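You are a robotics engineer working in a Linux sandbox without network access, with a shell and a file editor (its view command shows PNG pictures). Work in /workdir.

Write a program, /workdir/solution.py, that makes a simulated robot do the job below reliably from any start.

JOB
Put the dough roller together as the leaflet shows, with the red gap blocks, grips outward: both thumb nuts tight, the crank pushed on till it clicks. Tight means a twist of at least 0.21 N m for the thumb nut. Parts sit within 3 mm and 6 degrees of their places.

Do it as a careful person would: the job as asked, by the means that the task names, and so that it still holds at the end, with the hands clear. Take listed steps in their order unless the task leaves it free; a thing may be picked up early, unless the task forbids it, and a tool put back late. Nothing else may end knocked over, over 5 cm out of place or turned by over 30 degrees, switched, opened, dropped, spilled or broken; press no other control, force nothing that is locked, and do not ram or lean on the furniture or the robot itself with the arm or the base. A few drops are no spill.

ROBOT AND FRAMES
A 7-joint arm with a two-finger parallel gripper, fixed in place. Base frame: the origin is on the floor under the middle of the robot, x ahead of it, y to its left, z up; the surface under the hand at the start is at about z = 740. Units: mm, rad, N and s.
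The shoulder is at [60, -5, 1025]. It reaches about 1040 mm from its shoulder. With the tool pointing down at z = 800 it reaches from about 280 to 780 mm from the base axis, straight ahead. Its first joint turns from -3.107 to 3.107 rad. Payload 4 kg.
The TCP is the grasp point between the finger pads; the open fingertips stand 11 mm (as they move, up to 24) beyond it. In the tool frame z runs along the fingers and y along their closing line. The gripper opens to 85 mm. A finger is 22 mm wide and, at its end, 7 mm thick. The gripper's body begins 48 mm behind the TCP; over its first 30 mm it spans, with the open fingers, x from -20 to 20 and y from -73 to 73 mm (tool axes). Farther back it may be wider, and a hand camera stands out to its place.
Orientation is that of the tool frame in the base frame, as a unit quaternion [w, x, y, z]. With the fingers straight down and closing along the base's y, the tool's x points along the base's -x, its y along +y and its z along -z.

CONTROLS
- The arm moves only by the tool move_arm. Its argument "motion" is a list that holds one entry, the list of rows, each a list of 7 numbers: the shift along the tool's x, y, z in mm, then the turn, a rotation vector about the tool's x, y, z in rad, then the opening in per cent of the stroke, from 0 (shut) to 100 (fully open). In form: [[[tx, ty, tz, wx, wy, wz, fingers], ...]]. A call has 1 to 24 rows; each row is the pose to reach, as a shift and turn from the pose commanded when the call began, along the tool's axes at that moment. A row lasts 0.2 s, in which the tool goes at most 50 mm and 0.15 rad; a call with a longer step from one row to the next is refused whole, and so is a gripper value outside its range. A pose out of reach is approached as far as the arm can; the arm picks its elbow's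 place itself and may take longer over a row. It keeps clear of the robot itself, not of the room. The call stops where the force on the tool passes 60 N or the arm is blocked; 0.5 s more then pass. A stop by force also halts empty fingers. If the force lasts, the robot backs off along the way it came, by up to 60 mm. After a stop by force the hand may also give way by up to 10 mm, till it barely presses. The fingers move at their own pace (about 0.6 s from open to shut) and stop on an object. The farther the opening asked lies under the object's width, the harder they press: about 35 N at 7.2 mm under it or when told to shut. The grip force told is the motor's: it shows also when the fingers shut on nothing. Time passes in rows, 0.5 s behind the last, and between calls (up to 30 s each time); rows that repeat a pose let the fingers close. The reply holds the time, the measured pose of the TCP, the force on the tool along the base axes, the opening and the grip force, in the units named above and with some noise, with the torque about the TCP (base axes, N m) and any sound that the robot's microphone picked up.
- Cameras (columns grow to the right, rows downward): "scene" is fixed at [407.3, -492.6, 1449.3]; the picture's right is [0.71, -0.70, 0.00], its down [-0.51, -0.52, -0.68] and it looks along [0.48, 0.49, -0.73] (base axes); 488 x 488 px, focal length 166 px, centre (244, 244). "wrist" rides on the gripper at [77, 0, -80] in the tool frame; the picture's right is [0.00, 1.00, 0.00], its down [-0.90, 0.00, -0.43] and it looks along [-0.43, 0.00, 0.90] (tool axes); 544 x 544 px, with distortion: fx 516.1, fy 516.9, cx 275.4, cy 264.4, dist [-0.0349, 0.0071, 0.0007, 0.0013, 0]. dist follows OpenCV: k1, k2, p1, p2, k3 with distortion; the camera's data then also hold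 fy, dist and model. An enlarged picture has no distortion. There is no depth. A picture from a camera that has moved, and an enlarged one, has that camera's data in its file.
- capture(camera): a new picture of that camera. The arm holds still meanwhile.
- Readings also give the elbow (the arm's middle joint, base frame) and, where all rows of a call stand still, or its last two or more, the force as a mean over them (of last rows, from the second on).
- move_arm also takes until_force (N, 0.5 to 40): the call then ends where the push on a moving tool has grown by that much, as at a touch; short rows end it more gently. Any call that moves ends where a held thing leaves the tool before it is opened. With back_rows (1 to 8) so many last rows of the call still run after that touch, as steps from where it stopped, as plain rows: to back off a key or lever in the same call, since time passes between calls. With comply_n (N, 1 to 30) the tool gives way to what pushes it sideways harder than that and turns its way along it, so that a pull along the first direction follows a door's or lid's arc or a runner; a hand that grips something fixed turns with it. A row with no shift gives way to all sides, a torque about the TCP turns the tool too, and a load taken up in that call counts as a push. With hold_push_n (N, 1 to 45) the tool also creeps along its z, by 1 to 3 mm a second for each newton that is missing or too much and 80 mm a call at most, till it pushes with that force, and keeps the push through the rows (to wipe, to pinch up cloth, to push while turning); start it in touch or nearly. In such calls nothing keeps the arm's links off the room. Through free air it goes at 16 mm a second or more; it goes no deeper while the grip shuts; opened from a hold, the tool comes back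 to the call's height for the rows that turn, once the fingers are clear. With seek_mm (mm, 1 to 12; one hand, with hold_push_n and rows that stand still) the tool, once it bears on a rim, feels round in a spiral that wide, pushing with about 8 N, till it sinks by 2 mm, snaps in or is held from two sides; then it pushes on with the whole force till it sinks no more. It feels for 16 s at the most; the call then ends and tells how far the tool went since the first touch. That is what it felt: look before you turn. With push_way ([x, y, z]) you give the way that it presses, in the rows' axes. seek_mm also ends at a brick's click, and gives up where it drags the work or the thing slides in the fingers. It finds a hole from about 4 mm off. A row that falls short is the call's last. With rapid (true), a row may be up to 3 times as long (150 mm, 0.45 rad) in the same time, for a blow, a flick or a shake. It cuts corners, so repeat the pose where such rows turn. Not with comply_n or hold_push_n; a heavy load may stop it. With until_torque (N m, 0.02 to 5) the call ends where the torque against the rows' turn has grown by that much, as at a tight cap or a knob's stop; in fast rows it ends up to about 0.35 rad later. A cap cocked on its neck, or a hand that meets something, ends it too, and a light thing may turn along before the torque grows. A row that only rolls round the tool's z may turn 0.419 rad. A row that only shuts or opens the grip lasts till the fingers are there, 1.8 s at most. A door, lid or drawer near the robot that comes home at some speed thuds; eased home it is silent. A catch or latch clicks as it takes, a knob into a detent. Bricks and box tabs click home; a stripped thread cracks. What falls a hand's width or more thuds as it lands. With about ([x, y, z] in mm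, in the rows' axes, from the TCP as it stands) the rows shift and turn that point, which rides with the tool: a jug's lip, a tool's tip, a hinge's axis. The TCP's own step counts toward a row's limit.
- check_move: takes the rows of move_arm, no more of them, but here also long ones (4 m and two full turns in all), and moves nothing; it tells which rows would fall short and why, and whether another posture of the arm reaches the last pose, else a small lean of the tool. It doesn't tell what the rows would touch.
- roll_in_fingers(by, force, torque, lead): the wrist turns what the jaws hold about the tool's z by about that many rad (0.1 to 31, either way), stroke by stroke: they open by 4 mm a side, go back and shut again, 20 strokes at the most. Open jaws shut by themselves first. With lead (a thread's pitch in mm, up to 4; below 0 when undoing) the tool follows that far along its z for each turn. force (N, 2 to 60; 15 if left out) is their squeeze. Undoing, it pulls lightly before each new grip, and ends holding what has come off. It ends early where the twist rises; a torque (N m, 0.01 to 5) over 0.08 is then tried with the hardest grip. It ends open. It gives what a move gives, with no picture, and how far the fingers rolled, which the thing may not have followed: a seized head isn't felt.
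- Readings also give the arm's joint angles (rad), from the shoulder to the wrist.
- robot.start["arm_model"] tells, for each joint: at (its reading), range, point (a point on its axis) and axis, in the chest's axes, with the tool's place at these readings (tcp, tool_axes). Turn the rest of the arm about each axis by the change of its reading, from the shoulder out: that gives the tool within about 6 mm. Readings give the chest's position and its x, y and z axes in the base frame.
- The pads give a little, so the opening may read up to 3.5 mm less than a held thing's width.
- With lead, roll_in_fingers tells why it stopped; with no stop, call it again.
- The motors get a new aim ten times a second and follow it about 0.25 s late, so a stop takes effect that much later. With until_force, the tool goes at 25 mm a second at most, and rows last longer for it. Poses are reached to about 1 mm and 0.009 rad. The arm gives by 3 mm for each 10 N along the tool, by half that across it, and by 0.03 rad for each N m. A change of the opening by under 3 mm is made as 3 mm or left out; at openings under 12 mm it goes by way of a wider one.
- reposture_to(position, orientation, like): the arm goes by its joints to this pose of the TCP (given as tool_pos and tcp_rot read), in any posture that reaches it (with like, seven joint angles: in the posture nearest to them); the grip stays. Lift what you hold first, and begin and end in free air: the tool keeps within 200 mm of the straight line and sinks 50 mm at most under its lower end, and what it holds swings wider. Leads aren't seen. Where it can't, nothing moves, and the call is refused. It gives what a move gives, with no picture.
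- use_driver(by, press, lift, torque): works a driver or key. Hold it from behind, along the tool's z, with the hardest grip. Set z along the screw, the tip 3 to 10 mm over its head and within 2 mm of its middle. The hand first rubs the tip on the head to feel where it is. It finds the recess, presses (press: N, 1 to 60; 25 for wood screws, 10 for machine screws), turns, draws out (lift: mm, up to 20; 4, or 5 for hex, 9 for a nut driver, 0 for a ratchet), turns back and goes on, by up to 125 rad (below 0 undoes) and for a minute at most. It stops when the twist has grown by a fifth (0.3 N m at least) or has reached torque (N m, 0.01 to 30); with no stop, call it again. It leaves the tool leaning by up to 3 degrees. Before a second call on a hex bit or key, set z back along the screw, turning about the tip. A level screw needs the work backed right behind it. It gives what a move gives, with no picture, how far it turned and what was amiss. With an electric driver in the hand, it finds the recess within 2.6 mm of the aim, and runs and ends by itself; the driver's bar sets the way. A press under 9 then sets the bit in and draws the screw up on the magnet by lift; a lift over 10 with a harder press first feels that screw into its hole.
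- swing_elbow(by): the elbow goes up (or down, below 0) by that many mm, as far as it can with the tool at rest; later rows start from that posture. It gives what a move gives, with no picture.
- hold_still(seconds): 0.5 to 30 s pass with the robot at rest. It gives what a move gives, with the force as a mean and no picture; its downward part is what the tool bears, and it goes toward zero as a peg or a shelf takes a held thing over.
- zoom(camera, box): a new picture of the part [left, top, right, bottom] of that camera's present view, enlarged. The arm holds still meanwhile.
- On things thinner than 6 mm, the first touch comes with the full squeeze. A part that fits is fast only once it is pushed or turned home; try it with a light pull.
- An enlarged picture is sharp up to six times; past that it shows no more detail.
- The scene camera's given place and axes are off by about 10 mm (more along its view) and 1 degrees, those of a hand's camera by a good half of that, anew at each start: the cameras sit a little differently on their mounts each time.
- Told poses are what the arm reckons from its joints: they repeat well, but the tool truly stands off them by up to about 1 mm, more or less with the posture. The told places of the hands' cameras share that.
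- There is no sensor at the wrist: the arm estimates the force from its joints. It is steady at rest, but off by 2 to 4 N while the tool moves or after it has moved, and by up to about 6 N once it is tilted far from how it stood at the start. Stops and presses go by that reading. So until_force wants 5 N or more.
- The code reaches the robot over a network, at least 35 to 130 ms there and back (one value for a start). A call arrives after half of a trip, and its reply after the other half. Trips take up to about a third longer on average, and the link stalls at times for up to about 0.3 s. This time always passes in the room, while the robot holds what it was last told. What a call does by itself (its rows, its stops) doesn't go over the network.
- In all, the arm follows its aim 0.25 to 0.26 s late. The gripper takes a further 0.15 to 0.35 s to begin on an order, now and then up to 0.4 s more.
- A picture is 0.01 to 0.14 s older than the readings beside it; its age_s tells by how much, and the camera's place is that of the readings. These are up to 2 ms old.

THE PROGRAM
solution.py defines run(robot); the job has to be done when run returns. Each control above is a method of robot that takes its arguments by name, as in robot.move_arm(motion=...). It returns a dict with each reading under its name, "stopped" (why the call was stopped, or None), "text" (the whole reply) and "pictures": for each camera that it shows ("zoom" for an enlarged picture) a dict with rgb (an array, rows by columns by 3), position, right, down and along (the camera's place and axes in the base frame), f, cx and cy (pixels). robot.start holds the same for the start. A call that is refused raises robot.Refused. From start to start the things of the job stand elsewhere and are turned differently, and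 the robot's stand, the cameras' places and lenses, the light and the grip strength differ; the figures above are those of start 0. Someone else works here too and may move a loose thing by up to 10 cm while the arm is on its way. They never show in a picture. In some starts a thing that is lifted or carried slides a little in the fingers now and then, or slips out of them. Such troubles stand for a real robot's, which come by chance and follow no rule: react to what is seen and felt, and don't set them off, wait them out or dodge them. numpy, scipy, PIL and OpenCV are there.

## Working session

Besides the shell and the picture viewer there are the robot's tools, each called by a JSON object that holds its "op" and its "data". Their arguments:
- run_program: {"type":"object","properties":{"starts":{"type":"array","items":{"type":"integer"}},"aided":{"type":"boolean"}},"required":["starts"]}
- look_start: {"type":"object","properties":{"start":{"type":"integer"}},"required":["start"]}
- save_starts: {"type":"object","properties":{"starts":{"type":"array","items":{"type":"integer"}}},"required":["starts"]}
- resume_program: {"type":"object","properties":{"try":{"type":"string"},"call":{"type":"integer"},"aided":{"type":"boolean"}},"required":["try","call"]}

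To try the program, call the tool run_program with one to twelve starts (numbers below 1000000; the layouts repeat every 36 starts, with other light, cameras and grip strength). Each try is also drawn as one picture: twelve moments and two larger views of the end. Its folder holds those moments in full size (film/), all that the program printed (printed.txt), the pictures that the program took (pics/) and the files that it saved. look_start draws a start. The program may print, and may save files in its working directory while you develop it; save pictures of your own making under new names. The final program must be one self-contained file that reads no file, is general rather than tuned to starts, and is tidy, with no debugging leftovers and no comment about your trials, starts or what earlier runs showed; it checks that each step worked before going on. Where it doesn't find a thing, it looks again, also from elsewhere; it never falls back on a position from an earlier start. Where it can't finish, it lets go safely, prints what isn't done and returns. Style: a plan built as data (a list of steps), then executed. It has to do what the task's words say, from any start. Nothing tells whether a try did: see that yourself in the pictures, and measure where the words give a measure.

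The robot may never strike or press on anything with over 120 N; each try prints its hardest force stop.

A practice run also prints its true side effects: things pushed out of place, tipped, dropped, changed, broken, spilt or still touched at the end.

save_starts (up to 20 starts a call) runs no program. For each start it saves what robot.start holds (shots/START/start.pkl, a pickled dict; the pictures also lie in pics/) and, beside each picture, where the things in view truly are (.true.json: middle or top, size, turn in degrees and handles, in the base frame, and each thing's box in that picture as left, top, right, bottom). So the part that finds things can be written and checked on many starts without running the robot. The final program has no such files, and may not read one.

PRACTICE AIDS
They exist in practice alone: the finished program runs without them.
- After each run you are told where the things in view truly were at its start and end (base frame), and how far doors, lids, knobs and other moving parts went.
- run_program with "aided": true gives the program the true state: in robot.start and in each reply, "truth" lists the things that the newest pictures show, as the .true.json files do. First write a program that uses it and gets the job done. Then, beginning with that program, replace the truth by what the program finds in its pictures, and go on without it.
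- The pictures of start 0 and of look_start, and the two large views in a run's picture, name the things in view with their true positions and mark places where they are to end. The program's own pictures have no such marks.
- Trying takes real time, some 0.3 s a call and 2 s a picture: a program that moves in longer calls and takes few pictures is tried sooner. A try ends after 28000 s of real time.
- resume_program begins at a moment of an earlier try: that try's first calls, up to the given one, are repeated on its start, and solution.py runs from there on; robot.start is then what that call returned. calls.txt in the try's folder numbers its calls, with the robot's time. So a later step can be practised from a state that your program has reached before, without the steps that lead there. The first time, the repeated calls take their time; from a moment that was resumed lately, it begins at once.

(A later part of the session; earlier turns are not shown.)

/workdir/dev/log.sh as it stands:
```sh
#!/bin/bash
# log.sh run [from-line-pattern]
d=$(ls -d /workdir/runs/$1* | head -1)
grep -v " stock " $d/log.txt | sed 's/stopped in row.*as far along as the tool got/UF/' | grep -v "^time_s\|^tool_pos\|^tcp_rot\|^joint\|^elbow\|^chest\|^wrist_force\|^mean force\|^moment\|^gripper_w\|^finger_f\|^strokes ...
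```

{"op": "run_program", "data": {"starts": [96,116,89,130,90,91,92,93,95,97]}}

```text
start 96: the program ran to its end; ended at 907 s after 398 calls; force stops 0; side effects: none; picture: runs/023_start96/film.png
truly, at the start (base frame, mm): dough roller frame middle [635.0, 97.0, 813.0], turned 12.0 degrees; steel roller middle [588.0, 328.0, 768.0], turned 177.0 degrees; wooden roller middle [663.0, 334.0, 768.0], turned 177.0 degrees; feed table middle [803.0, 367.0, 775.0], turned 105.0 degrees; red gap block middle [649.0, -149.0, 764.0], turned -149.0 degrees; red gap block middle [635.0, -210.0, 764.0], turned -90.0 degrees; top bridge middle [790.0, -217.0, 765.0], turned -95.0 degrees; thumb nut middle [552.0, -243.0, 757.0], turned -20.0 degrees; thumb nut middle [490.0, -95.0, 747.0], turned 69.0 degrees; roller crank middle [696.0, -233.0, 761.0], turned 0.0 degrees; blue gap block middle [635.0, -261.0, 763.0], turned 90.0 degrees; crank board middle [680.0, -230.0, 745.0], turned -90.0 degrees
truly, at the end (base frame, mm): dough roller frame middle [635.0, 97.0, 813.0], turned 12.0 degrees; steel roller middle [641.0, 117.0, 800.0], turned -78.0 degrees; wooden roller middle [631.0, 113.0, 840.0], turned 102.0 degrees; feed table middle [643.0, 62.0, 793.0], turned 12.0 degrees; red gap block middle [711.0, 131.0, 820.0], turned 12.0 degrees; red gap block middle [551.0, 97.0, 820.0], turned -168.0 degrees; top bridge middle [632.0, 114.0, 861.0], turned 12.0 degrees; thumb nut middle [554.0, 118.0, 877.0], turned 52.0 degrees; thumb nut middle [709.0, 110.0, 877.0], turned 100.0 degrees; roller crank middle [748.0, 139.0, 781.0], turned -79.0 degrees; dough roller leaflet middle [945.0, 63.0, 873.0], turned -90.0 degrees; roller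 board middle [682.0, 322.0, 755.0], turned -93.0 degrees; crank board middle [680.0, -230.0, 745.0], turned -90.0 degrees; blue gap block middle [635.0, -261.0, 763.0], turned 90.0 degrees

start 116: the program ran to its end; ended at 891 s after 391 calls; force stops 0; side effects: none; picture: runs/023_start116/film.png
truly, at the start (base frame, mm): dough roller frame middle [627.0, -52.0, 813.0], turned 21.0 degrees; steel roller middle [714.0, -340.0, 768.0], turned 0.0 degrees; wooden roller middle [639.0, -350.0, 768.0], turned 0.0 degrees; feed table middle [491.0, -410.0, 784.0], turned 51.0 degrees; red gap block middle [633.0, 159.0, 764.0], turned 135.0 degrees; top bridge middle [506.0, 175.0, 760.0], turned 88.0 degrees; thumb nut middle [824.0, 66.0, 747.0], turned -18.0 degrees; thumb nut middle [714.0, 168.0, 757.0], turned -159.0 degrees; roller crank middle [605.0, 233.0, 761.0], turned 180.0 degrees; dough roller leaflet middle [355.0, -60.0, 873.0], turned 90.0 degrees; crank board middle [620.0, 230.0, 745.0], turned 90.0 degrees; blue gap block middle [665.0, 261.0, 763.0], turned -90.0 degrees
truly, at the end (base frame, mm): dough roller frame middle [628.0, -52.0, 813.0], turned 21.0 degrees; steel roller middle [631.0, -32.0, 800.0], turned -69.0 degrees; wooden roller middle [622.0, -36.0, 840.0], turned 111.0 degrees; feed table middle [640.0, -85.0, 793.0], turned 21.0 degrees; red gap block middle [698.0, -6.0, 820.0], turned 21.0 degrees; red gap block middle [545.0, -65.0, 820.0], turned -159.0 degrees; top bridge middle [622.0, -36.0, 861.0], turned 21.0 degrees; thumb nut middle [698.0, -28.0, 877.0], turned -126.0 degrees; thumb nut middle [544.0, -44.0, 877.0], turned 172.0 degrees; roller crank middle [733.0, 7.0,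 781.0], turned -86.0 degrees; crank board middle [620.0, 230.0, 745.0], turned 90.0 degrees; blue gap block middle [665.0, 261.0, 763.0], turned -90.0 degrees; dough roller leaflet middle [355.0, -60.0, 873.0], turned 90.0 degrees; roller board middle [620.0, -340.0, 755.0], turned 90.0 degrees; blue gap block middle [665.0, 319.0, 763.0], turned 90.0 degrees

start 89: the program ran to its end; ended at 1455 s after 677 calls; force stops 0; side effects: none; picture: runs/023_start89/film.png
truly, at the start (base frame, mm): dough roller frame middle [537.0, -68.0, 813.0], turned -150.0 degrees; steel roller middle [662.0, -326.0, 768.0], turned 3.0 degrees; wooden roller middle [587.0, -340.0, 768.0], turned 3.0 degrees; feed table middle [443.0, -335.0, 774.0], turned 14.0 degrees; red gap block middle [565.0, 146.0, 764.0], turned -89.0 degrees; red gap block middle [522.0, 131.0, 764.0], turned 89.0 degrees; top bridge middle [463.0, 217.0, 765.0], turned 92.0 degrees; thumb nut middle [654.0, 231.0, 757.0], turned -175.0 degrees; thumb nut middle [743.0, 118.0, 747.0], turned 111.0 degrees; roller crank middle [546.0, 224.0, 761.0], turned -178.0 degrees; dough roller leaflet middle [305.0, -60.0, 873.0], turned 90.0 degrees; roller board middle [568.0, -331.0, 755.0], turned 93.0 degrees
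truly, at the end (base frame, mm): dough roller frame middle [537.0, -68.0, 813.0], turned -150.0 degrees; wooden roller middle [546.0, -83.0, 840.0], turned 120.0 degrees; feed table middle [443.0, -335.0, 774.0], turned 14.0 degrees; red gap block middle [474.0, -123.0, 820.0], turned -151.0 degrees; top bridge middle [546.0, -83.0, 861.0], turned 30.0 degrees; thumb nut middle [620.0, -63.0, 877.0], turned 143.0 degrees; thumb nut middle [470.0, -103.0, 877.0], turned 78.0 degrees; roller crank middle [546.0, 224.0, 761.0], turned -178.0 degrees; blue gap block middle [605.0, 254.0, 763.0], turned -88.0 degrees; blue gap block middle [603.0, 311.0, 763.0], turned 92.0 degrees; crank board middle [561.0, 221.0, 745.0], turned 92.0 degrees
Stopped: the camera can't get a view of the feed table. Not done: feed table into its sockets; crank pushed on till it clicks; crank's handle straight down.

start 130: the program ran to its end; ended at 950 s after 463 calls; force stops 0; side effects: none; picture: runs/023_start130/film.png
truly, at the start (base frame, mm): dough roller frame middle [688.0, -53.0, 813.0], turned -172.0 degrees; steel roller middle [756.0, -314.0, 768.0], turned 2.0 degrees; wooden roller middle [681.0, -327.0, 768.0], turned 2.0 degrees; feed table middle [581.0, -308.0, 789.0], turned 6.0 degrees; red gap block middle [550.0, 76.0, 750.0], turned -159.0 degrees; red gap block middle [757.0, 308.0, 764.0], turned -80.0 degrees; top bridge middle [563.0, 232.0, 765.0], turned 88.0 degrees; thumb nut middle [726.0, 63.0, 747.0], turned 176.0 degrees; thumb nut middle [757.0, 114.0, 757.0], turned -14.0 degrees; roller crank middle [646.0, 233.0, 761.0], turned 178.0 degrees; dough roller leaflet middle [405.0, -60.0, 873.0], turned 90.0 degrees
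truly, at the end (base frame, mm): dough roller frame middle [688.0, -53.0, 813.0], turned -173.0 degrees; steel roller middle [681.0, -72.0, 800.0], turned 97.0 degrees; wooden roller middle [691.0, -71.0, 840.0], turned 97.0 degrees; feed table middle [683.0, -18.0, 793.0], turned 7.0 degrees; red gap block middle [609.0, -81.0, 820.0], turned -173.0 degrees; top bridge middle [690.0, -71.0, 861.0], turned 8.0 degrees; thumb nut middle [613.0, -61.0, 877.0], turned 160.0 degrees; thumb nut middle [767.0, -81.0, 881.0], turned -170.0 degrees; roller crank middle [572.0, -86.0, 781.0], turned -81.0 degrees; dough roller leaflet middle [405.0, -60.0, 873.0], turned 90.0 degrees; roller board middle [661.0, -318.0, 755.0], turned 92.0 degrees

start 90: the program ran to its end; ended at 1048 s after 552 calls; force stops 0; side effects: none; picture: runs/023_start90/film.png
truly, at the start (base frame, mm): dough roller frame middle [645.0, 8.0, 813.0], turned 105.0 degrees; steel roller middle [664.0, -240.0, 768.0], turned 0.0 degrees; wooden roller middle [589.0, -250.0, 768.0], turned 0.0 degrees; feed table middle [483.0, -282.0, 789.0], turned -84.0 degrees; red gap block middle [573.0, 394.0, 764.0], turned 13.0 degrees; top bridge middle [472.0, 330.0, 765.0], turned 90.0 degrees; thumb nut middle [634.0, 167.0, 747.0], turned 105.0 degrees; thumb nut middle [706.0, 197.0, 747.0], turned 47.0 degrees; roller crank middle [555.0, 333.0, 761.0], turned 180.0 degrees; dough roller leaflet middle [305.0, 40.0, 873.0], turned 90.0 degrees; crank board middle [570.0, 330.0, 745.0], turned 90.0 degrees; blue gap block middle [615.0, 361.0, 763.0], turned -90.0 degrees; blue gap block middle [615.0, 419.0, 763.0], turned 90.0 degrees
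truly, at the end (base frame, mm): dough roller frame middle [644.0, 8.0, 813.0], turned 105.0 degrees; steel roller middle [625.0, 13.0, 800.0], turned 15.0 degrees; wooden roller middle [627.0, 4.0, 840.0], turned 15.0 degrees; feed table middle [679.0, 18.0, 793.0], turned -75.0 degrees; red gap block middle [607.0, 83.0, 820.0], turned 105.0 degrees; top bridge middle [628.0, 4.0, 861.0], turned -75.0 degrees; thumb nut middle [627.0, 81.0, 877.0], turned 123.0 degrees; roller crank middle [597.0, 119.0, 781.0], turned 11.0 degrees; crank board middle [570.0, 330.0, 745.0], turned 90.0 degrees; dough roller leaflet middle [305.0, 40.0, 873.0], turned 90.0 degrees

start 91: the program ran to its end; ended at 368 s after 224 calls; force stops 0; side effects: none; picture: runs/023_start91/film.png
truly, at the start (base frame, mm): dough roller frame middle [624.0, -82.0, 813.0], turned -165.0 degrees; steel roller middle [705.0, -311.0, 768.0], turned -1.0 degrees; wooden roller middle [630.0, -320.0, 768.0], turned -1.0 degrees; feed table middle [540.0, -414.0, 770.0], turned 49.0 degrees; red gap block middle [736.0, 286.0, 764.0], turned 69.0 degrees; red gap block middle [594.0, 148.0, 764.0], turned -34.0 degrees; top bridge middle [490.0, 267.0, 760.0], turned 106.0 degrees; thumb nut middle [814.0, 75.0, 747.0], turned 48.0 degrees; thumb nut middle [712.0, 73.0, 747.0], turned -72.0 degrees; roller crank middle [604.0, 233.0, 761.0], turned -180.0 degrees; dough roller leaflet middle [351.0, -71.0, 873.0], turned 91.0 degrees; roller board middle [611.0, -310.0, 755.0], turned 89.0 degrees
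truly, at the end (base frame, mm): dough roller frame middle [624.0, -82.0, 813.0], turned -165.0 degrees; steel roller middle [620.0, -141.0, 804.0], turned 112.0 degrees; wooden roller middle [630.0, -320.0, 768.0], turned -1.0 degrees; feed table middle [540.0, -414.0, 770.0], turned 49.0 degrees; red gap block middle [736.0, 286.0, 764.0], turned 69.0 degrees; red gap block middle [594.0, 148.0, 764.0], turned -34.0 degrees; top bridge middle [490.0, 267.0, 760.0], turned 106.0 degrees; thumb nut middle [814.0, 75.0, 747.0], turned 48.0 degrees; thumb nut middle [712.0, 73.0, 747.0], turned -72.0 degrees; roller crank middle [604.0, 233.0, 761.0], turned -180.0 degrees; blue gap block middle [665.0, 261.0, 763.0], turned -90.0 degrees; blue gap block middle [665.0, 319.0, 763.0], turned 90.0 degrees; crank board middle [620.0, 230.0, 745.0], turned 90.0 degrees
Stopped: the camera can't get a view of the steel roller. Not done: steel roller into the slots; red gap block into its slot, grip outward, crank side; red gap block into its slot, grip outward, other side; wooden roller into the slots; bridge onto the studs; thumb nut tight on its stud, crank side; thumb nut tight on its stud, other side; feed table into its sockets; crank pushed on till it clicks; crank's handle straight down.

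start 92: the program ran to its end; ended at 1142 s after 542 calls; force stops 0; side effects: none; picture: runs/023_start92/film.png
truly, at the start (base frame, mm): dough roller frame middle [640.0, 5.0, 813.0], turned 84.0 degrees; steel roller middle [658.0, -306.0, 768.0], turned 0.0 degrees; wooden roller middle [583.0, -316.0, 768.0], turned 0.0 degrees; feed table middle [424.0, -319.0, 765.0], turned 164.0 degrees; red gap block middle [571.0, 178.0, 764.0], turned -37.0 degrees; red gap block middle [540.0, 382.0, 764.0], turned -171.0 degrees; top bridge middle [472.0, 280.0, 765.0], turned 90.0 degrees; roller crank middle [555.0, 283.0, 761.0], turned 180.0 degrees; roller board middle [564.0, -306.0, 755.0], turned 90.0 degrees; dough roller leaflet middle [304.0, 15.0, 873.0], turned 92.0 degrees
truly, at the end (base frame, mm): dough roller frame middle [640.0, 5.0, 813.0], turned 84.0 degrees; steel roller middle [624.0, 17.0, 800.0], turned 174.0 degrees; wooden roller middle [622.0, 8.0, 840.0], turned 174.0 degrees; feed table middle [424.0, -319.0, 765.0], turned 164.0 degrees; red gap block middle [632.0, 89.0, 820.0], turned 84.0 degrees; top bridge middle [623.0, 8.0, 861.0], turned 84.0 degrees; thumb nut middle [595.0, -66.0, 877.0], turned 32.0 degrees; roller crank middle [555.0, 283.0, 761.0], turned 180.0 degrees; blue gap block middle [615.0, 311.0, 763.0], turned -90.0 degrees; blue gap block middle [615.0, 369.0, 763.0], turned 90.0 degrees; crank board middle [570.0, 280.0, 745.0], turned 90.0 degrees
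Stopped: the camera can't get a view of the feed table. Not done: feed table into its sockets; crank pushed on till it clicks; crank's handle straight down.

start 93: the program ran to its end; ended at 823 s after 350 calls; force stops 0; side effects: none; picture: runs/023_start93/film.png
truly, at the start (base frame, mm): dough roller frame middle [593.0, 31.0, 813.0], turned -134.0 degrees; steel roller middle [538.0, 305.0, 768.0], turned -179.0 degrees; wooden roller middle [613.0, 316.0, 768.0], turned -179.0 degrees; feed table middle [737.0, 346.0, 768.0], turned 18.0 degrees; red gap block middle [626.0, -400.0, 764.0], turned -31.0 degrees; red gap block middle [620.0, -233.0, 764.0], turned -50.0 degrees; top bridge middle [725.0, -302.0, 765.0], turned -90.0 degrees; thumb nut middle [562.0, -197.0, 757.0], turned 146.0 degrees; thumb nut middle [506.0, -127.0, 747.0], turned -12.0 degrees; roller crank middle [643.0, -305.0, 761.0], turned 0.0 degrees; blue gap block middle [582.0, -333.0, 763.0], turned 90.0 degrees; blue gap block middle [582.0, -390.0, 763.0], turned -90.0 degrees; crank board middle [627.0, -302.0, 745.0], turned -90.0 degrees
truly, at the end (base frame, mm): dough roller frame middle [593.0, 31.0, 813.0], turned -134.0 degrees; steel roller middle [600.0, 12.0, 800.0], turned 136.0 degrees; wooden roller middle [606.0, 19.0, 840.0], turned 136.0 degrees; feed table middle [568.0, 55.0, 793.0], turned -134.0 degrees; red gap block middle [549.0, -40.0, 820.0], turned -134.0 degrees; top bridge middle [606.0, 18.0, 861.0], turned 46.0 degrees; thumb nut middle [672.0, 59.0, 877.0], turned 149.0 degrees; thumb nut middle [539.0, -21.0, 877.0], turned -7.0 degrees; roller crank middle [524.0, -67.0, 781.0], turned 133.0 degrees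; crank board middle [627.0, -302.0, 745.0], turned -90.0 degrees; dough roller leaflet middle [896.0, -8.0, 873.0], turned -88.0 degrees; roller board middle [632.0, 306.0, 755.0], turned -89.0 degrees
Stopped: the camera can't get a view of the crank. Not done: crank's handle straight down.

start 95: the program ran to its end; ended at 959 s after 443 calls; force stops 0; side effects: none; picture: runs/023_start95/film.png
truly, at the start (base frame, mm): dough roller frame middle [574.0, -123.0, 813.0], turned -113.0 degrees; steel roller middle [713.0, -417.0, 768.0], turned 5.0 degrees; wooden roller middle [639.0, -433.0, 768.0], turned 5.0 degrees; feed table middle [541.0, -455.0, 789.0], turned 170.0 degrees; red gap block middle [594.0, 91.0, 764.0], turned 10.0 degrees; red gap block middle [709.0, 280.0, 764.0], turned -97.0 degrees; top bridge middle [522.0, 180.0, 765.0], turned 90.0 degrees; thumb nut middle [805.0, 24.0, 747.0], turned 98.0 degrees; thumb nut middle [687.0, 70.0, 757.0], turned -73.0 degrees; roller crank middle [605.0, 183.0, 761.0], turned 180.0 degrees; dough roller leaflet middle [355.0, -110.0, 873.0], turned 90.0 degrees; crank board middle [620.0, 180.0, 745.0], turned 90.0 degrees; blue gap block middle [665.0, 211.0, 763.0], turned -90.0 degrees; blue gap block middle [665.0, 269.0, 763.0], turned 90.0 degrees
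truly, at the end (base frame, mm): dough roller frame middle [574.0, -123.0, 813.0], turned -113.0 degrees; steel roller middle [586.0, -139.0, 800.0], turned 157.0 degrees; wooden roller middle [591.0, -130.0, 840.0], turned 157.0 degrees; feed table middle [541.0, -110.0, 793.0], turned -113.0 degrees; red gap block middle [558.0, -206.0, 820.0], turned -113.0 degrees; top bridge middle [590.0, -131.0, 861.0], turned 67.0 degrees; thumb nut middle [638.0, -69.0, 877.0], turned 88.0 degrees; thumb nut middle [542.0, -191.0, 877.0], turned -103.0 degrees; roller crank middle [543.0, -240.0, 781.0], turned 154.0 degrees; roller board middle [620.0, -425.0, 755.0], turned 95.0 degrees; dough roller leaflet middle [355.0, -110.0, 873.0], turned 90.0 degrees

start 97: the program ran to its end; ended at 947 s after 437 calls; force stops 0; side effects: none; picture: runs/023_start97/film.png
truly, at the start (base frame, mm): dough roller frame middle [671.0, -56.0, 813.0], turned -103.0 degrees; steel roller middle [713.0, -359.0, 768.0], turned 4.0 degrees; wooden roller middle [639.0, -374.0, 768.0], turned 4.0 degrees; feed table middle [534.0, -404.0, 789.0], turned 12.0 degrees; red gap block middle [499.0, 85.0, 750.0], turned 155.0 degrees; red gap block middle [659.0, 135.0, 764.0], turned -123.0 degrees; top bridge middle [476.0, 256.0, 760.0], turned 54.0 degrees; thumb nut middle [805.0, 143.0, 747.0], turned -130.0 degrees; thumb nut middle [681.0, 185.0, 757.0], turned 80.0 degrees; roller crank middle [604.0, 233.0, 761.0], turned 180.0 degrees; dough roller leaflet middle [355.0, -60.0, 873.0], turned 90.0 degrees; crank board middle [620.0, 230.0, 745.0], turned 90.0 degrees; blue gap block middle [665.0, 261.0, 763.0], turned -90.0 degrees
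truly, at the end (base frame, mm): dough roller frame middle [671.0, -56.0, 813.0], turned -103.0 degrees; steel roller middle [686.0, -70.0, 800.0], turned 167.0 degrees; wooden roller middle [689.0, -60.0, 840.0], turned 167.0 degrees; feed table middle [637.0, -48.0, 793.0], turned 77.0 degrees; red gap block middle [670.0, -140.0, 820.0], turned -103.0 degrees; top bridge middle [689.0, -60.0, 861.0], turned 77.0 degrees; thumb nut middle [652.0, -129.0, 877.0], turned 54.0 degrees; roller crank middle [662.0, -177.0, 781.0], turned 167.0 degrees; roller board middle [619.0, -365.0, 755.0], turned 94.0 degrees; dough roller leaflet middle [355.0, -60.0, 873.0], turned 90.0 degrees; crank board middle [620.0, 230.0, 745.0], turned 90.0 degrees
Stopped: the camera can't get a view of the crank. Not done: crank's handle straight down.
```

```bash
cd /workdir && for s in 89 92 ; do echo == $s; W=170 dev/log.sh 023_start$s | tail -26; done
```

```text
== 89
 527  1152s c855 find again feed table 0.38 <290.7 -214.5 779.6 yaw1 tilt89>
 527  1152s c949 find askew feed table 0.42 <522.2 -118.3 808.4 yaw30 tilt175>
 527  1152s c949 TROUBLE the feed table could not be made out <553.8 279.8 1159.4 yaw-6 tilt139>
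 533  1191s c951 inspect feed table 0.35 <527.1 -122.1 819.6 yaw29 tilt178>
 560  1215s c991 find again feed table 0.42 <313.1 -342.1 743.6 yaw150 tilt59>
 560  1215s c1002 find askew feed table 0.42 <313.1 -342.1 743.6 yaw150 tilt59>
 566  1254s c1004 inspect feed table 0.18 <347.6 -302.9 738.9 yaw0 tilt3>
 594  1281s c1049 find again feed table 0.30 <455.2 -376.7 757.6 yaw-168 tilt70>
 594  1281s c1052 find askew feed table 0.30 <455.2 -376.7 757.6 yaw-168 tilt70>
 594  1281s c1090 find again feed table 0.34 <449.8 -375.2 743.4 yaw-169 tilt66>
 594  1281s c1180 find askew feed table 0.34 <449.8 -375.2 743.4 yaw-169 tilt66>
 612  1323s c1227 find again feed table 0.43 <393.1 -393.8 733.3 yaw93 tilt68>
 612  1323s c1308 find askew feed table 0.43 <393.1 -393.8 733.3 yaw93 tilt68>
 618  1360s c1310 inspect feed table 0.17 <485.5 -412.4 757.2 yaw-91 tilt78>
 645  1388s c1354 find again feed table 0.60 <564.3 -684.7 752.2 yaw-178 tilt47>
 645  1388s c1360 find askew feed table 0.60 <564.3 -684.7 752.2 yaw-178 tilt47>
 645  1388s c1360 TROUBLE the feed table could not be made out <552.5 279.5 1159.4 yaw-6 tilt139>
 649  1424s c1361 inspect feed table 0.39 <547.0 -656.8 751.5 yaw-0 tilt5>
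 677  1455s c1379 find again feed table 0.50 <945.5 -526.4 792.6 yaw94 tilt111>
 677  1455s c1408 find askew feed table 0.50 <945.5 -526.4 792.6 yaw94 tilt111>
 677  1455s c1408 TROUBLE the camera can't get a view of the feed table <552.9 278.6 1160.8 yaw-6 tilt139>
 677  1455s c1408 TROUBLE the camera can't get a view of the feed table <552.9 278.6 1160.8 yaw-6 tilt139>
 677  1455s c1408 TROUBLE the camera can't get a view of the feed table <552.9 278.6 1160.8 yaw-6 tilt139>
 677  1455s c1408 TROUBLE the camera can't get a view of the feed table <552.9 278.6 1160.8 yaw-6 tilt139>
 677  1455s c1408 TROUBLE the camera can't get a view of the feed table <552.9 278.6 1160.8 yaw-6 tilt139>
 677  1455s c1408 TROUBLE the camera can't get a view of the feed table <552.9 278.6 1160.8 yaw-6 tilt139>
== 92
 362   834s c157 find again feed table 0.56 <389.0 -645.2 740.2 yaw171 tilt49>
 362   834s c159 find askew feed table 0.56 <389.0 -645.2 740.2 yaw171 tilt49>
 366   867s c160 inspect feed table 0.45 <415.6 -635.1 752.6 yaw-180 tilt39>
 369   867s c162 plan feed table site 1 width 4.60 cost 0.80 9.98 2.00 lean 37.86 0.14 roll 133.21 -1.27 early 0 open 22.60 22.60 tries 0 36 chain 1
 372   873s c162 before grasp 0.13 [0.0 0.0 -0.1 | -0.2 0.1 0.1]
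 372   873s c162 TROUBLE the feed table is no longer where it was <470.1 -539.1 860.3 yaw90 tilt142>
 375   876s c163 inspect feed table 0.40 <401.2 -589.4 755.9 yaw-90 tilt1>
 413   892s c179 TROUBLE no way was found to carry the feed table <552.8 279.9 1162.6 yaw-6 tilt140>
 419   920s c182 inspect feed table 0.33 <406.4 -629.5 754.3 yaw180 tilt40>
 444   948s c213 find again feed table 0.51 <419.1 -296.0 752.2 yaw-11 tilt52>
 444   948s c285 find askew feed table 0.51 <419.1 -296.0 752.2 yaw-11 tilt52>
 450   987s c287 inspect feed table 0.38 <439.8 -288.3 745.3 yaw-18 tilt65>
 478  1014s c336 find again feed table 0.38 <437.3 -284.3 743.2 yaw-15 tilt65>
 478  1014s c390 find askew feed table 0.52 <582.1 -81.6 844.2 yaw-17 tilt168>
 484  1050s c393 inspect feed table 0.26 <603.6 -67.3 752.1 yaw-7 tilt4>
 512  1082s c407 find again feed table 0.59 <1007.8 -292.9 752.7 yaw-92 tilt55>
 512  1082s c499 find askew feed table 0.59 <1007.8 -292.9 752.7 yaw-92 tilt55>
 512  1082s c499 TROUBLE the feed table could not be made out <552.4 279.5 1163.1 yaw-6 tilt140>
 518  1120s c501 inspect feed table 0.25 <959.3 -280.1 802.3 yaw90 tilt120>
 542  1142s c516 find again feed table 0.62 <883.3 -625.5 751.6 yaw-180 tilt47>
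 542  1142s c516 TROUBLE the camera can't get a view of the feed table <551.6 278.4 1163.8 yaw-7 tilt140>
 542  1142s c516 TROUBLE the camera can't get a view of the feed table <551.6 278.4 1163.8 yaw-7 tilt140>
 542  1142s c516 TROUBLE the camera can't get a view of the feed table <551.6 278.4 1163.8 yaw-7 tilt140>
 542  1142s c516 TROUBLE the camera can't get a view of the feed table <551.6 278.4 1163.8 yaw-7 tilt140>
 542  1142s c516 TROUBLE the camera can't get a view of the feed table <551.6 278.4 1163.8 yaw-7 tilt140>
 542  1142s c516 TROUBLE the camera can't get a view of the feed table <551.6 278.4 1163.8 yaw-7 tilt140>
```

```bash
cd /workdir && for s in 91 93 97; do echo == $s; W=170 dev/log.sh 023_start$s | tail -24; done
```

```text
== 91
 100   182s c76 inspect steel roller 0.09 <1027.4 -119.0 785.4 yaw83 tilt27>
 124   205s c79 find again steel roller 0 None
 124   205s c92 find askew steel roller 0.24 <1028.1 -212.9 904.0 yaw-86 tilt5>
 124   205s c100 find again steel roller 0.31 <436.7 71.7 768.0 yaw-82 tilt1>
 124   205s c112 find askew steel roller 0.42 <256.4 322.6 880.6 yaw140 tilt41>
 130   241s c113 inspect steel roller 0.24 <231.6 297.2 748.3 yaw89 tilt4>
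 157   265s c115 find again steel roller 0 None
 157   265s c125 find askew steel roller 0.20 <261.8 248.2 902.0 yaw-89 tilt3>
 157   265s c128 find again steel roller 0.46 <431.9 77.9 761.7 yaw94 tilt7>
 157   265s c140 find askew steel roller 0.46 <431.9 77.9 761.7 yaw94 tilt7>
 157   265s c140 TROUBLE the steel roller could not be made out <552.3 -278.9 1160.7 yaw6 tilt139>
 163   298s c140 inspect steel roller 0.34 <432.2 80.7 766.1 yaw-87 tilt5>
 191   325s c144 find again steel roller 0.22 <689.2 -202.3 767.3 yaw-58 tilt1>
 191   325s c151 find askew steel roller 0.40 <614.4 -154.8 818.0 yaw138 tilt30>
 197   341s c152 inspect steel roller 0.28 <618.4 -143.9 816.7 yaw153 tilt29>
 224   368s c161 find again steel roller 0.35 <394.2 -279.1 761.6 yaw-159 tilt3>
 224   368s c165 find askew steel roller 0.49 <952.6 -440.4 834.6 yaw41 tilt30>
 224   368s c165 TROUBLE the camera can't get a view of the steel roller <553.1 279.6 1159.2 yaw-6 tilt140>
 224   368s c165 TROUBLE the camera can't get a view of the steel roller <553.1 279.6 1159.2 yaw-6 tilt140>
 224   368s c165 TROUBLE the camera can't get a view of the steel roller <553.1 279.6 1159.2 yaw-6 tilt140>
 224   368s c165 TROUBLE the camera can't get a view of the steel roller <553.1 279.6 1159.2 yaw-6 tilt140>
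 224   368s c165 TROUBLE the camera can't get a view of the steel roller <553.1 279.6 1159.2 yaw-6 tilt140>
 224   368s c165 TROUBLE the camera can't get a view of the steel roller <553.1 279.6 1159.2 yaw-6 tilt140>
 224   368s c165 TROUBLE the camera can't get a view of the steel roller <553.1 279.6 1159.2 yaw-6 tilt140>
== 93
 290   742s c68 lifted 4.80 [1.2 -0.5 -3.5]
 296   751s c68 in hand 0.81 [0.7 -0.0 0.2 | 0.3 -0.1 -0.2] or 0.83
 296   751s c68 frame 0.23 [0.7 0.7 0.1 | -0.0 0.0 -0.2]
 298   753s c68 fed in 0.43 [1.5 3.7 8.3] None
 307   765s c69 frame 0.73 [0.4 0.8 0.1 | 0.0 -0.0 0.0]
 307   765s c69 at seat? feed table 0.73 -0.01 0.76
 307   765s c69 STEP crank pushed on till it clicks 
 313   771s c70 inspect crank 0.71 <623.9 -294.3 761.0 yaw-89 tilt1>
 316   771s c71 plan crank site 1 width 21.40 cost 0.00 6.09 3.24 lean 0.88 0.12 roll 117.60 57.23 early 0 open 39.40 39.40 tries 0 18 chain 1
 320   779s c71 before grasp 0.72 [-0.5 -0.0 0.0 | 0.2 0.1 -0.2]
 324   786s c71 gripped 22.00 28.80 [-0.6 0.9 1.8] [0.3 0.5 -0.2 | 0.2 -0.0 -0.4]
 325   787s c71 lifted 22.00 [0.0 -0.3 -0.8]
 330   792s c71 in hand 0.68 [-0.2 -0.3 -0.2 | 0.1 1.4 0.5] or 0.68
 330   792s c71 frame 0.10 [-1.0 0.5 0.0 | -0.0 -0.0 -0.4]
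 332   794s c71 SOUND ['heard: snap']
 332   794s c71 fed in 0.07 [-5.1 -2.8 0.8] None
 332   794s c71 pushed ['heard: snap']
 342   805s c72 frame 0.55 [-0.3 0.0 0.3 | 0.0 0.0 0.1]
 342   805s c75 at seat? crank 0.74 -0.22 1.27
 342   805s c75 STEP crank's handle straight down 
 342   805s c75 crank off 88.88
 347   814s c77 before grasp 0.71 [0.2 0.1 0.1 | -0.2 -0.0 0.1]
 347   814s c77 nudge -87.88 20.00 -27.35
 349   822s c77 nudged [0.7 -1.3 1.5] None
== 97
 377   864s c88 lifted 4.80 [1.0 -0.8 -1.7]
 383   870s c89 in hand 0.75 [0.1 0.0 -0.0 | 0.2 -0.0 -0.0] or 0.79
 383   870s c89 frame 0.05 [0.5 0.5 -0.0 | 0.0 -0.0 0.1]
 385   873s c89 fed in -0.22 [-0.2 0.4 4.7] None
 394   884s c89 frame 0.72 [0.1 -0.5 0.2 | 0.0 0.0 -0.2]
 394   884s c90 at seat? feed table 0.78 -0.00 0.85
 394   884s c90 STEP crank pushed on till it clicks 
 400   890s c91 inspect crank 0.75 <622.7 221.5 760.9 yaw90 tilt0>
 403   890s c92 plan crank site 1 width 21.40 cost 0.00 5.00 4.61 lean 0.70 0.09 roll 66.11 -86.42 early 0 open 39.40 39.40 tries 0 33 chain 1
 406   896s c92 before grasp 0.63 [0.5 -0.6 0.4 | -0.1 0.1 -0.2]
 410   902s c92 gripped 22.00 32.00 [1.6 -0.4 1.2] [0.0 0.5 -0.2 | -0.1 0.1 -0.0]
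 411   904s c92 lifted 22.00 [0.8 0.2 -1.6]
 417   914s c93 in hand 0.70 [0.3 -0.1 -0.4 | 0.2 -0.3 -0.0] or 0.73
 417   914s c93 frame 0.09 [0.5 0.2 0.0 | -0.0 0.0 -0.0]
 419   917s c93 SOUND ['heard: snap']
 419   917s c93 fed in -1.68 [0.0 -2.1 -2.1] None
 419   917s c93 pushed ['heard: snap']
 429   926s c93 frame 0.57 [0.5 -0.2 -0.0 | -0.0 -0.0 0.2]
 429   926s c96 at seat? crank 0.61 -0.05 1.66
 429   926s c96 STEP crank's handle straight down 
 429   926s c96 crank off 86.55
 434   938s c98 before grasp 0.56 [-0.6 0.1 0.4 | -0.4 -0.4 -0.6]
 434   938s c98 nudge -85.55 20.00 0.30
 436   946s c98 nudged [0.4 -0.5 -0.5] None
```

```bash
cd /workdir && tail -4 runs/023_start93/replies.txt | cut -c1-700; tail -4 runs/023_start97/replies.txt | cut -c1-700; echo; W=170 dev/log.sh 023_start91 | head -50 | tail -36
```

```text
347 zoom {'camera': 'wrist', 'box': [99.57916923666315, 137.4245481836492, 479.3257130974682, 517.1710920444542]} 
348 move_arm {'until_force': 14} time_s: 818.1 | tool_pos: [551.2, -115.0, 815.6] | tcp_rot: [-0.172, 0.881, -0.44, 0.01] | wrist_force: [-0.9, -0.6, 1.1] | moment: [-0.04, -0.22, -0.05] | gripper_width: 0.0 | finger_force: 23.9 | joint angles: [-0.243, 0.728, 0.314, 1.71, -0.759, 0.871, 0.096] | elbow: [332.0, -73.2, 1338.2] | joints allow a turn about the tool's z of: [3.491, -4.538] | chest position: [0.1, -0.2, 1024.9] | chest axes: [[1.0, 0.0, 0.0], [0.0, 1.0, 0.0], [0.0, 0.0, 1.0]]
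349 move_arm {'until_force': 14} time_s: 821.6 | tool_pos: [531.3, -96.8, 782.4] | tcp_rot: [-0.173, 0.881, -0.44, 0.011] | wrist_force: [0.7, -1.3, 1.5] | moment: [0.17, 0.0, -0.01] | gripper_width: 0.0 | finger_force: 23.4 | joint angles: [-0.253, 0.75, 0.258, 1.819, -0.826, 0.745, 0.182] | elbow: [336.9, -77.9, 1332.1] | joints allow a turn about the tool's z of: [3.491, -4.538] | chest position: [0.1, -0.2, 1024.9] | chest axes: [[1.0, 0.0, 0.0], [0.0, 1.0, 0.0], [0.0, 0.0, 1.0]]
350 move_arm {'until_force': 14} time_s: 823.3 | tool_pos: [534.7, -110.6, 806.7] | tcp_rot: [-0.173, 0.881, -0.44, 0.011] | wrist_force: [0.6, -0.4, 0.7] | moment: [-0.05, -0.03, 0.11] | gripper_width: 0.0 | finger_force: 23.7 | joint angles: [-0.258, 0.716, 0.291, 1.777, -0.777, 0.819, 0.14] | elbow: [326.8, -76.0, 1341.0] | joints allow a turn about the tool's z of: [3.491, -4.538] | chest position: [0.1, -0.2, 1024.9] | chest axes: [[1.0, 0.0, 0.0], [0.0, 1.0, 0.0], [0.0, 0.0, 1.0]]
434 zoom {'camera': 'wrist', 'box': [117.36894969052801, 140.6740530844281, 513.55789155062, 536.86299494452]} 
435 move_arm {'until_force': 14} time_s: 942.0 | tool_pos: [708.8, -203.9, 817.5] | tcp_rot: [-0.171, 0.958, -0.232, -0.007] | wrist_force: [-0.9, 0.8, -0.7] | moment: [-0.01, -0.06, -0.08] | gripper_width: 0.0 | finger_force: 26.1 | joint angles: [-0.469, 1.204, -0.059, 0.585, -0.279, 1.447, 0.019] | elbow: [407.9, -182.0, 1176.0] | joints allow a turn about the tool's z of: [3.142, -3.142] | chest position: [-0.1, -0.1, 1024.7] | chest axes: [[1.0, 0.0, 0.0], [0.0, 1.0, 0.0], [0.0, 0.0, 1.0]]
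436 move_arm {'until_force': 14} time_s: 945.6 | tool_pos: [683.4, -198.2, 785.7] | tcp_rot: [-0.171, 0.958, -0.231, -0.006] | wrist_force: [0.4, -0.5, -0.5] | moment: [0.07, 0.02, -0.06] | gripper_width: 0.0 | finger_force: 26.1 | joint angles: [-0.487, 1.148, -0.068, 0.819, -0.281, 1.276, 0.079] | elbow: [396.2, -184.0, 1198.0] | joints allow a turn about the tool's z of: [3.316, -3.316] | chest position: [-0.1, -0.1, 1024.7] | chest axes: [[1.0, 0.0, 0.0], [0.0, 1.0, 0.0], [0.0, 0.0, 1.0]]
437 move_arm {'until_force': 14} time_s: 947.3 | tool_pos: [690.8, -209.2, 808.4] | tcp_rot: [-0.17, 0.958, -0.231, -0.007] | wrist_force: [-0.6, 0.7, -1.0] | moment: [0.02, -0.06, -0.04] | gripper_width: 0.0 | finger_force: 25.5 | joint angles: [-0.492, 1.161, -0.063, 0.714, -0.278, 1.37, 0.059] | elbow: [397.1, -186.9, 1193.0] | joints allow a turn about the tool's z of: [3.316, -3.316] | chest position: [-0.1, -0.1, 1024.7] | chest axes: [[1.0, 0.0, 0.0], [0.0, 1.0, 0.0], [0.0, 0.0, 1.0]]

  32    62s c50 STEP steel roller into the slots (np.int64(-642), np.int64(534))
  38    93s c50 inspect steel roller 0.68 <705.4 -321.7 768.6 yaw89 tilt0>
  41    93s c51 plan steel roller site 1 width 36 cost 0.50 4.82 4.35 lean 9.99 10.03 roll -62.41 19.70 early 0 open 54 54 tries 0 12 chain 1
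  44    97s c52 before grasp 0.70 [-0.3 0.4 -0.1 | -0.2 0.0 0.0]
  48   104s c52 gripped 35.60 35.40 [-0.5 -0.4 -0.7] [-0.1 0.1 -0.2 | 0.2 -0.1 0.2]
  49   105s c52 lifted 35.60 [0.1 0.9 -4.2]
  52   110s c52 TROUBLE stopped in row 18: the held thing left the tool <631.6 -108.7 925.9 yaw10 tilt171>
  61   123s c52 frame 0.64 [0.1 0.2 0.3 | -0.1 -0.0 0.0]
  61   123s c53 at seat? steel roller 0.12 -30.93 11.86
  67   129s c54 inspect steel roller 0.19 <621.8 -137.4 759.0 yaw153 tilt4>
  94   154s c67 find again steel roller 0.21 <621.0 -148.1 758.5 yaw169 tilt3>
  94   154s c75 find askew steel roller 0.61 <1017.9 -135.4 783.1 yaw134 tilt26>
 100   182s c76 inspect steel roller 0.09 <1027.4 -119.0 785.4 yaw83 tilt27>
 124   205s c79 find again steel roller 0 None
 124   205s c92 find askew steel roller 0.24 <1028.1 -212.9 904.0 yaw-86 tilt5>
 124   205s c100 find again steel roller 0.31 <436.7 71.7 768.0 yaw-82 tilt1>
 124   205s c112 find askew steel roller 0.42 <256.4 322.6 880.6 yaw140 tilt41>
 130   241s c113 inspect steel roller 0.24 <231.6 297.2 748.3 yaw89 tilt4>
 157   265s c115 find again steel roller 0 None
 157   265s c125 find askew steel roller 0.20 <261.8 248.2 902.0 yaw-89 tilt3>
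 157   265s c128 find again steel roller 0.46 <431.9 77.9 761.7 yaw94 tilt7>
 157   265s c140 find askew steel roller 0.46 <431.9 77.9 761.7 yaw94 tilt7>
 157   265s c140 TROUBLE the steel roller could not be made out <552.3 -278.9 1160.7 yaw6 tilt139>
 163   298s c140 inspect steel roller 0.34 <432.2 80.7 766.1 yaw-87 tilt5>
 191   325s c144 find again steel roller 0.22 <689.2 -202.3 767.3 yaw-58 tilt1>
 191   325s c151 find askew steel roller 0.40 <614.4 -154.8 818.0 yaw138 tilt30>
 197   341s c152 inspect steel roller 0.28 <618.4 -143.9 816.7 yaw153 tilt29>
 224   368s c161 find again steel roller 0.35 <394.2 -279.1 761.6 yaw-159 tilt3>
 224   368s c165 find askew steel roller 0.49 <952.6 -440.4 834.6 yaw41 tilt30>
 224   368s c165 TROUBLE the camera can't get a view of the steel roller <553.1 279.6 1159.2 yaw-6 tilt140>
 224   368s c165 TROUBLE the camera can't get a view of the steel roller <553.1 279.6 1159.2 yaw-6 tilt140>
 224   368s c165 TROUBLE the camera can't get a view of the steel roller <553.1 279.6 1159.2 yaw-6 tilt140>
 224   368s c165 TROUBLE the camera can't get a view of the steel roller <553.1 279.6 1159.2 yaw-6 tilt140>
 224   368s c165 TROUBLE the camera can't get a view of the steel roller <553.1 279.6 1159.2 yaw-6 tilt140>
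 224   368s c165 TROUBLE the camera can't get a view of the steel roller <553.1 279.6 1159.2 yaw-6 tilt140>
 224   368s c165 TROUBLE the camera can't get a view of the steel roller <553.1 279.6 1159.2 yaw-6 tilt140>
```

```bash
cd /workdir && for s in 89 92; do echo == $s; W=170 dev/log.sh 023_start$s | grep -E "stock|calib" ; W=170 dev/log.sh 023_start$s | grep -A14 "STEP feed"; done; W=250 dev/log.sh 023_start130 | grep -A44 "STEP thumb nut tight on its stud, other"
```

```text
== 89
  32    45s c10 calibrated [-3.8 -3.6 -9.4 | 0.4 0.2 -0.3] 0.66
 311   780s c119 STEP feed table into its sockets 
 317   786s c122 inspect feed table 0.14 <478.5 145.1 780.1 yaw-177 tilt93>
 345   813s c132 find again feed table 0.73 <452.6 561.7 751.7 yaw-0 tilt48>
 351   833s c134 inspect feed table 0.18 <434.6 476.4 748.4 yaw180 tilt72>
 377   865s c141 find again feed table 0.64 <894.4 494.8 828.0 yaw5 tilt172>
 380   876s c143 inspect feed table 0.26 <909.6 510.4 751.7 yaw-1 tilt40>
 406   904s c164 find again feed table 0.29 <1041.4 337.6 795.2 yaw-90 tilt112>
 406   904s c260 find askew feed table 0.29 <1041.4 337.6 795.2 yaw-90 tilt112>
 406   904s c296 find again feed table 0.34 <365.3 -395.3 747.6 yaw93 tilt64>
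 406   904s c388 find askew feed table 0.36 <523.5 -118.3 808.0 yaw30 tilt176>
 424   947s c436 find again feed table 0.37 <456.3 -370.0 755.0 yaw-168 tilt63>
 424   947s c527 find askew feed table 0.37 <456.3 -370.0 755.0 yaw-168 tilt63>
 424   947s c527 TROUBLE the feed table could not be made out <482.7 279.1 1160.4 yaw-6 tilt139>
 430   985s c530 inspect feed table 0.29 <458.6 -361.5 745.4 yaw-160 tilt63>
 458  1013s c573 find again feed table 0.30 <458.2 -367.6 745.5 yaw-165 tilt62>
== 92
  32    46s c10 calibrated [-0.9 -1.3 -17.2 | 0.0 0.1 0.3] 0.65
 329   803s c130 STEP feed table into its sockets 
 335   809s c132 inspect feed table 0.31 <437.5 -283.6 743.7 yaw-14 tilt65>
 362   834s c157 find again feed table 0.56 <389.0 -645.2 740.2 yaw171 tilt49>
 362   834s c159 find askew feed table 0.56 <389.0 -645.2 740.2 yaw171 tilt49>
 366   867s c160 inspect feed table 0.45 <415.6 -635.1 752.6 yaw-180 tilt39>
 369   867s c162 plan feed table site 1 width 4.60 cost 0.80 9.98 2.00 lean 37.86 0.14 roll 133.21 -1.27 early 0 open 22.60 22.60 tries 0 36 chain 1
 372   873s c162 before grasp 0.13 [0.0 0.0 -0.1 | -0.2 0.1 0.1]
 372   873s c162 TROUBLE the feed table is no longer where it was <470.1 -539.1 860.3 yaw90 tilt142>
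 375   876s c163 inspect feed table 0.40 <401.2 -589.4 755.9 yaw-90 tilt1>
 413   892s c179 TROUBLE no way was found to carry the feed table <552.8 279.9 1162.6 yaw-6 tilt140>
 419   920s c182 inspect feed table 0.33 <406.4 -629.5 754.3 yaw180 tilt40>
 444   948s c213 find again feed table 0.51 <419.1 -296.0 752.2 yaw-11 tilt52>
 444   948s c285 find askew feed table 0.51 <419.1 -296.0 752.2 yaw-11 tilt52>
 450   987s c287 inspect feed table 0.38 <439.8 -288.3 745.3 yaw-18 tilt65>
 478  1014s c336 find again feed table 0.38 <437.3 -284.3 743.2 yaw-15 tilt65>
 337   640s c85 STEP thumb nut tight on its stud, other side 
 343   647s c86 inspect thumb nut 0.86 <757.1 113.1 749.8 yaw53 tilt2>
 346   647s c87 plan thumb nut site 1 width 29.50 cost 32.00 5.17 6.70 lean 4.11 4.04 roll -55.10 -6.08 early 0 open 47.50 47.50 tries 0 7 chain 1
 349   650s c87 before grasp 0.67 [0.2 0.5 0.1 | -0.2 0.1 -0.0]
 353   657s c87 gripped 30.00 32.00 [-0.1 -0.9 0.4] [0.1 -0.0 -0.5 | 0.4 -0.1 0.1]
 354   658s c87 lifted 30.00 [0.0 -1.2 -1.1]
 359   663s c88 in hand 0.83 [-0.2 0.0 -0.7 | 0.0 -0.6 0.0] or 0.86
 359   663s c88 frame 0.71 [-0.8 0.1 -0.1 | 0.0 0.0 0.1]
 361   666s c88 fed in 7.48 [-0.3 -1.8 -0.8] UF
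 362   726s c88 rolled 4.18 time_s: 726.1
fingers rolled: 12.671
 363   786s c88 rolled -0.01 time_s: 785.7
fingers rolled: 5.096
 364   824s c88 rolled -0.32 time_s: 823.6
fingers rolled: 3.072
stopped: the twist at the wrist rose to the torque asked for
 373   833s c88 frame 0.71 [1.0 -0.3 0.2 | -0.0 0.0 -0.1]
 373   833s c88 at seat? thumb nut 0.69 2.98 0.40
 380   846s c89 frame 0.69 [-0.1 -0.1 -0.1 | 0.0 0.0 -0.1]
 380   846s c89 at seat? thumb nut 0.72 2.35 0.34
 380   846s c89 STEP feed table into its sockets 
 386   852s c91 inspect feed table 0.64 <581.4 -311.5 750.9 yaw-174 tilt2>
 389   852s c92 plan feed table site 1 width 4.60 cost 0.80 3.01 2.20 lean 1.99 0.14 roll -57.48 -82.21 early 0 open 22.60 22.60 tries 0 18 chain 1
 392   857s c92 before grasp 0.69 [0.1 -0.0 -0.1 | -0.2 0.4 -0.0]
 396   864s c92 gripped 4.80 29.50 [-0.4 -1.6 0.2] [0.1 -0.3 -0.4 | 0.2 0.0 -0.1]
 397   865s c92 lifted 4.80 [-0.1 -1.3 -1.3]
 403   873s c93 in hand 0.82 [0.1 -0.1 0.1 | -0.5 -0.4 -0.4] or 0.76
 403   873s c93 frame 0.07 [0.3 -0.6 -0.0 | 0.0 -0.0 0.0]
 405   876s c93 fed in -0.95 [0.8 -3.0 3.4] None
 414   886s c93 frame 0.70 [-0.2 0.4 -0.1 | -0.0 -0.0 0.1]
 414   886s c93 at seat? feed table 0.69 -0.14 0.78
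 414   886s c93 STEP crank pushed on till it clicks 
 420   892s c94 inspect crank 0.75 <663.3 220.7 760.8 yaw89 tilt0>
 423   892s c95 plan crank site 1 width 21.40 cost 0.00 6.58 3.05 lean 0.56 0.14 roll -113.81 21.20 early 0 open 39.40 39.40 tries 0 19 chain 1
 426   896s c95 before grasp 0.74 [1.1 0.2 0.1 | -0.2 -0.1 -0.3]
 430   902s c95 gripped 22.00 32.10 [0.4 -0.5 0.4] [0.0 0.6 -0.6 | -0.1 0.1 0.0]
 431   904s c95 lifted 22.00 [-0.2 -0.6 -1.2]
 436   910s c96 in hand 0.81 [-0.5 -0.0 -0.6 | -0.1 0.2 -0.1] or 0.80
 436   910s c96 frame 0.06 [-0.0 0.9 -0.0 | -0.0 -0.0 -0.3]
 438   913s c96 SOUND ['heard: snap']
 438   913s c96 fed in -0.17 [-6.0 0.2 -0.1] None
 438   913s c96 pushed ['heard: snap']
 449   925s c96 frame 0.60 [-0.6 0.0 0.2 | 0.0 0.0 0.3]
 449   925s c100 at seat? crank 0.74 -0.78 0.63
 449   925s c100 STEP crank's handle straight down 
```

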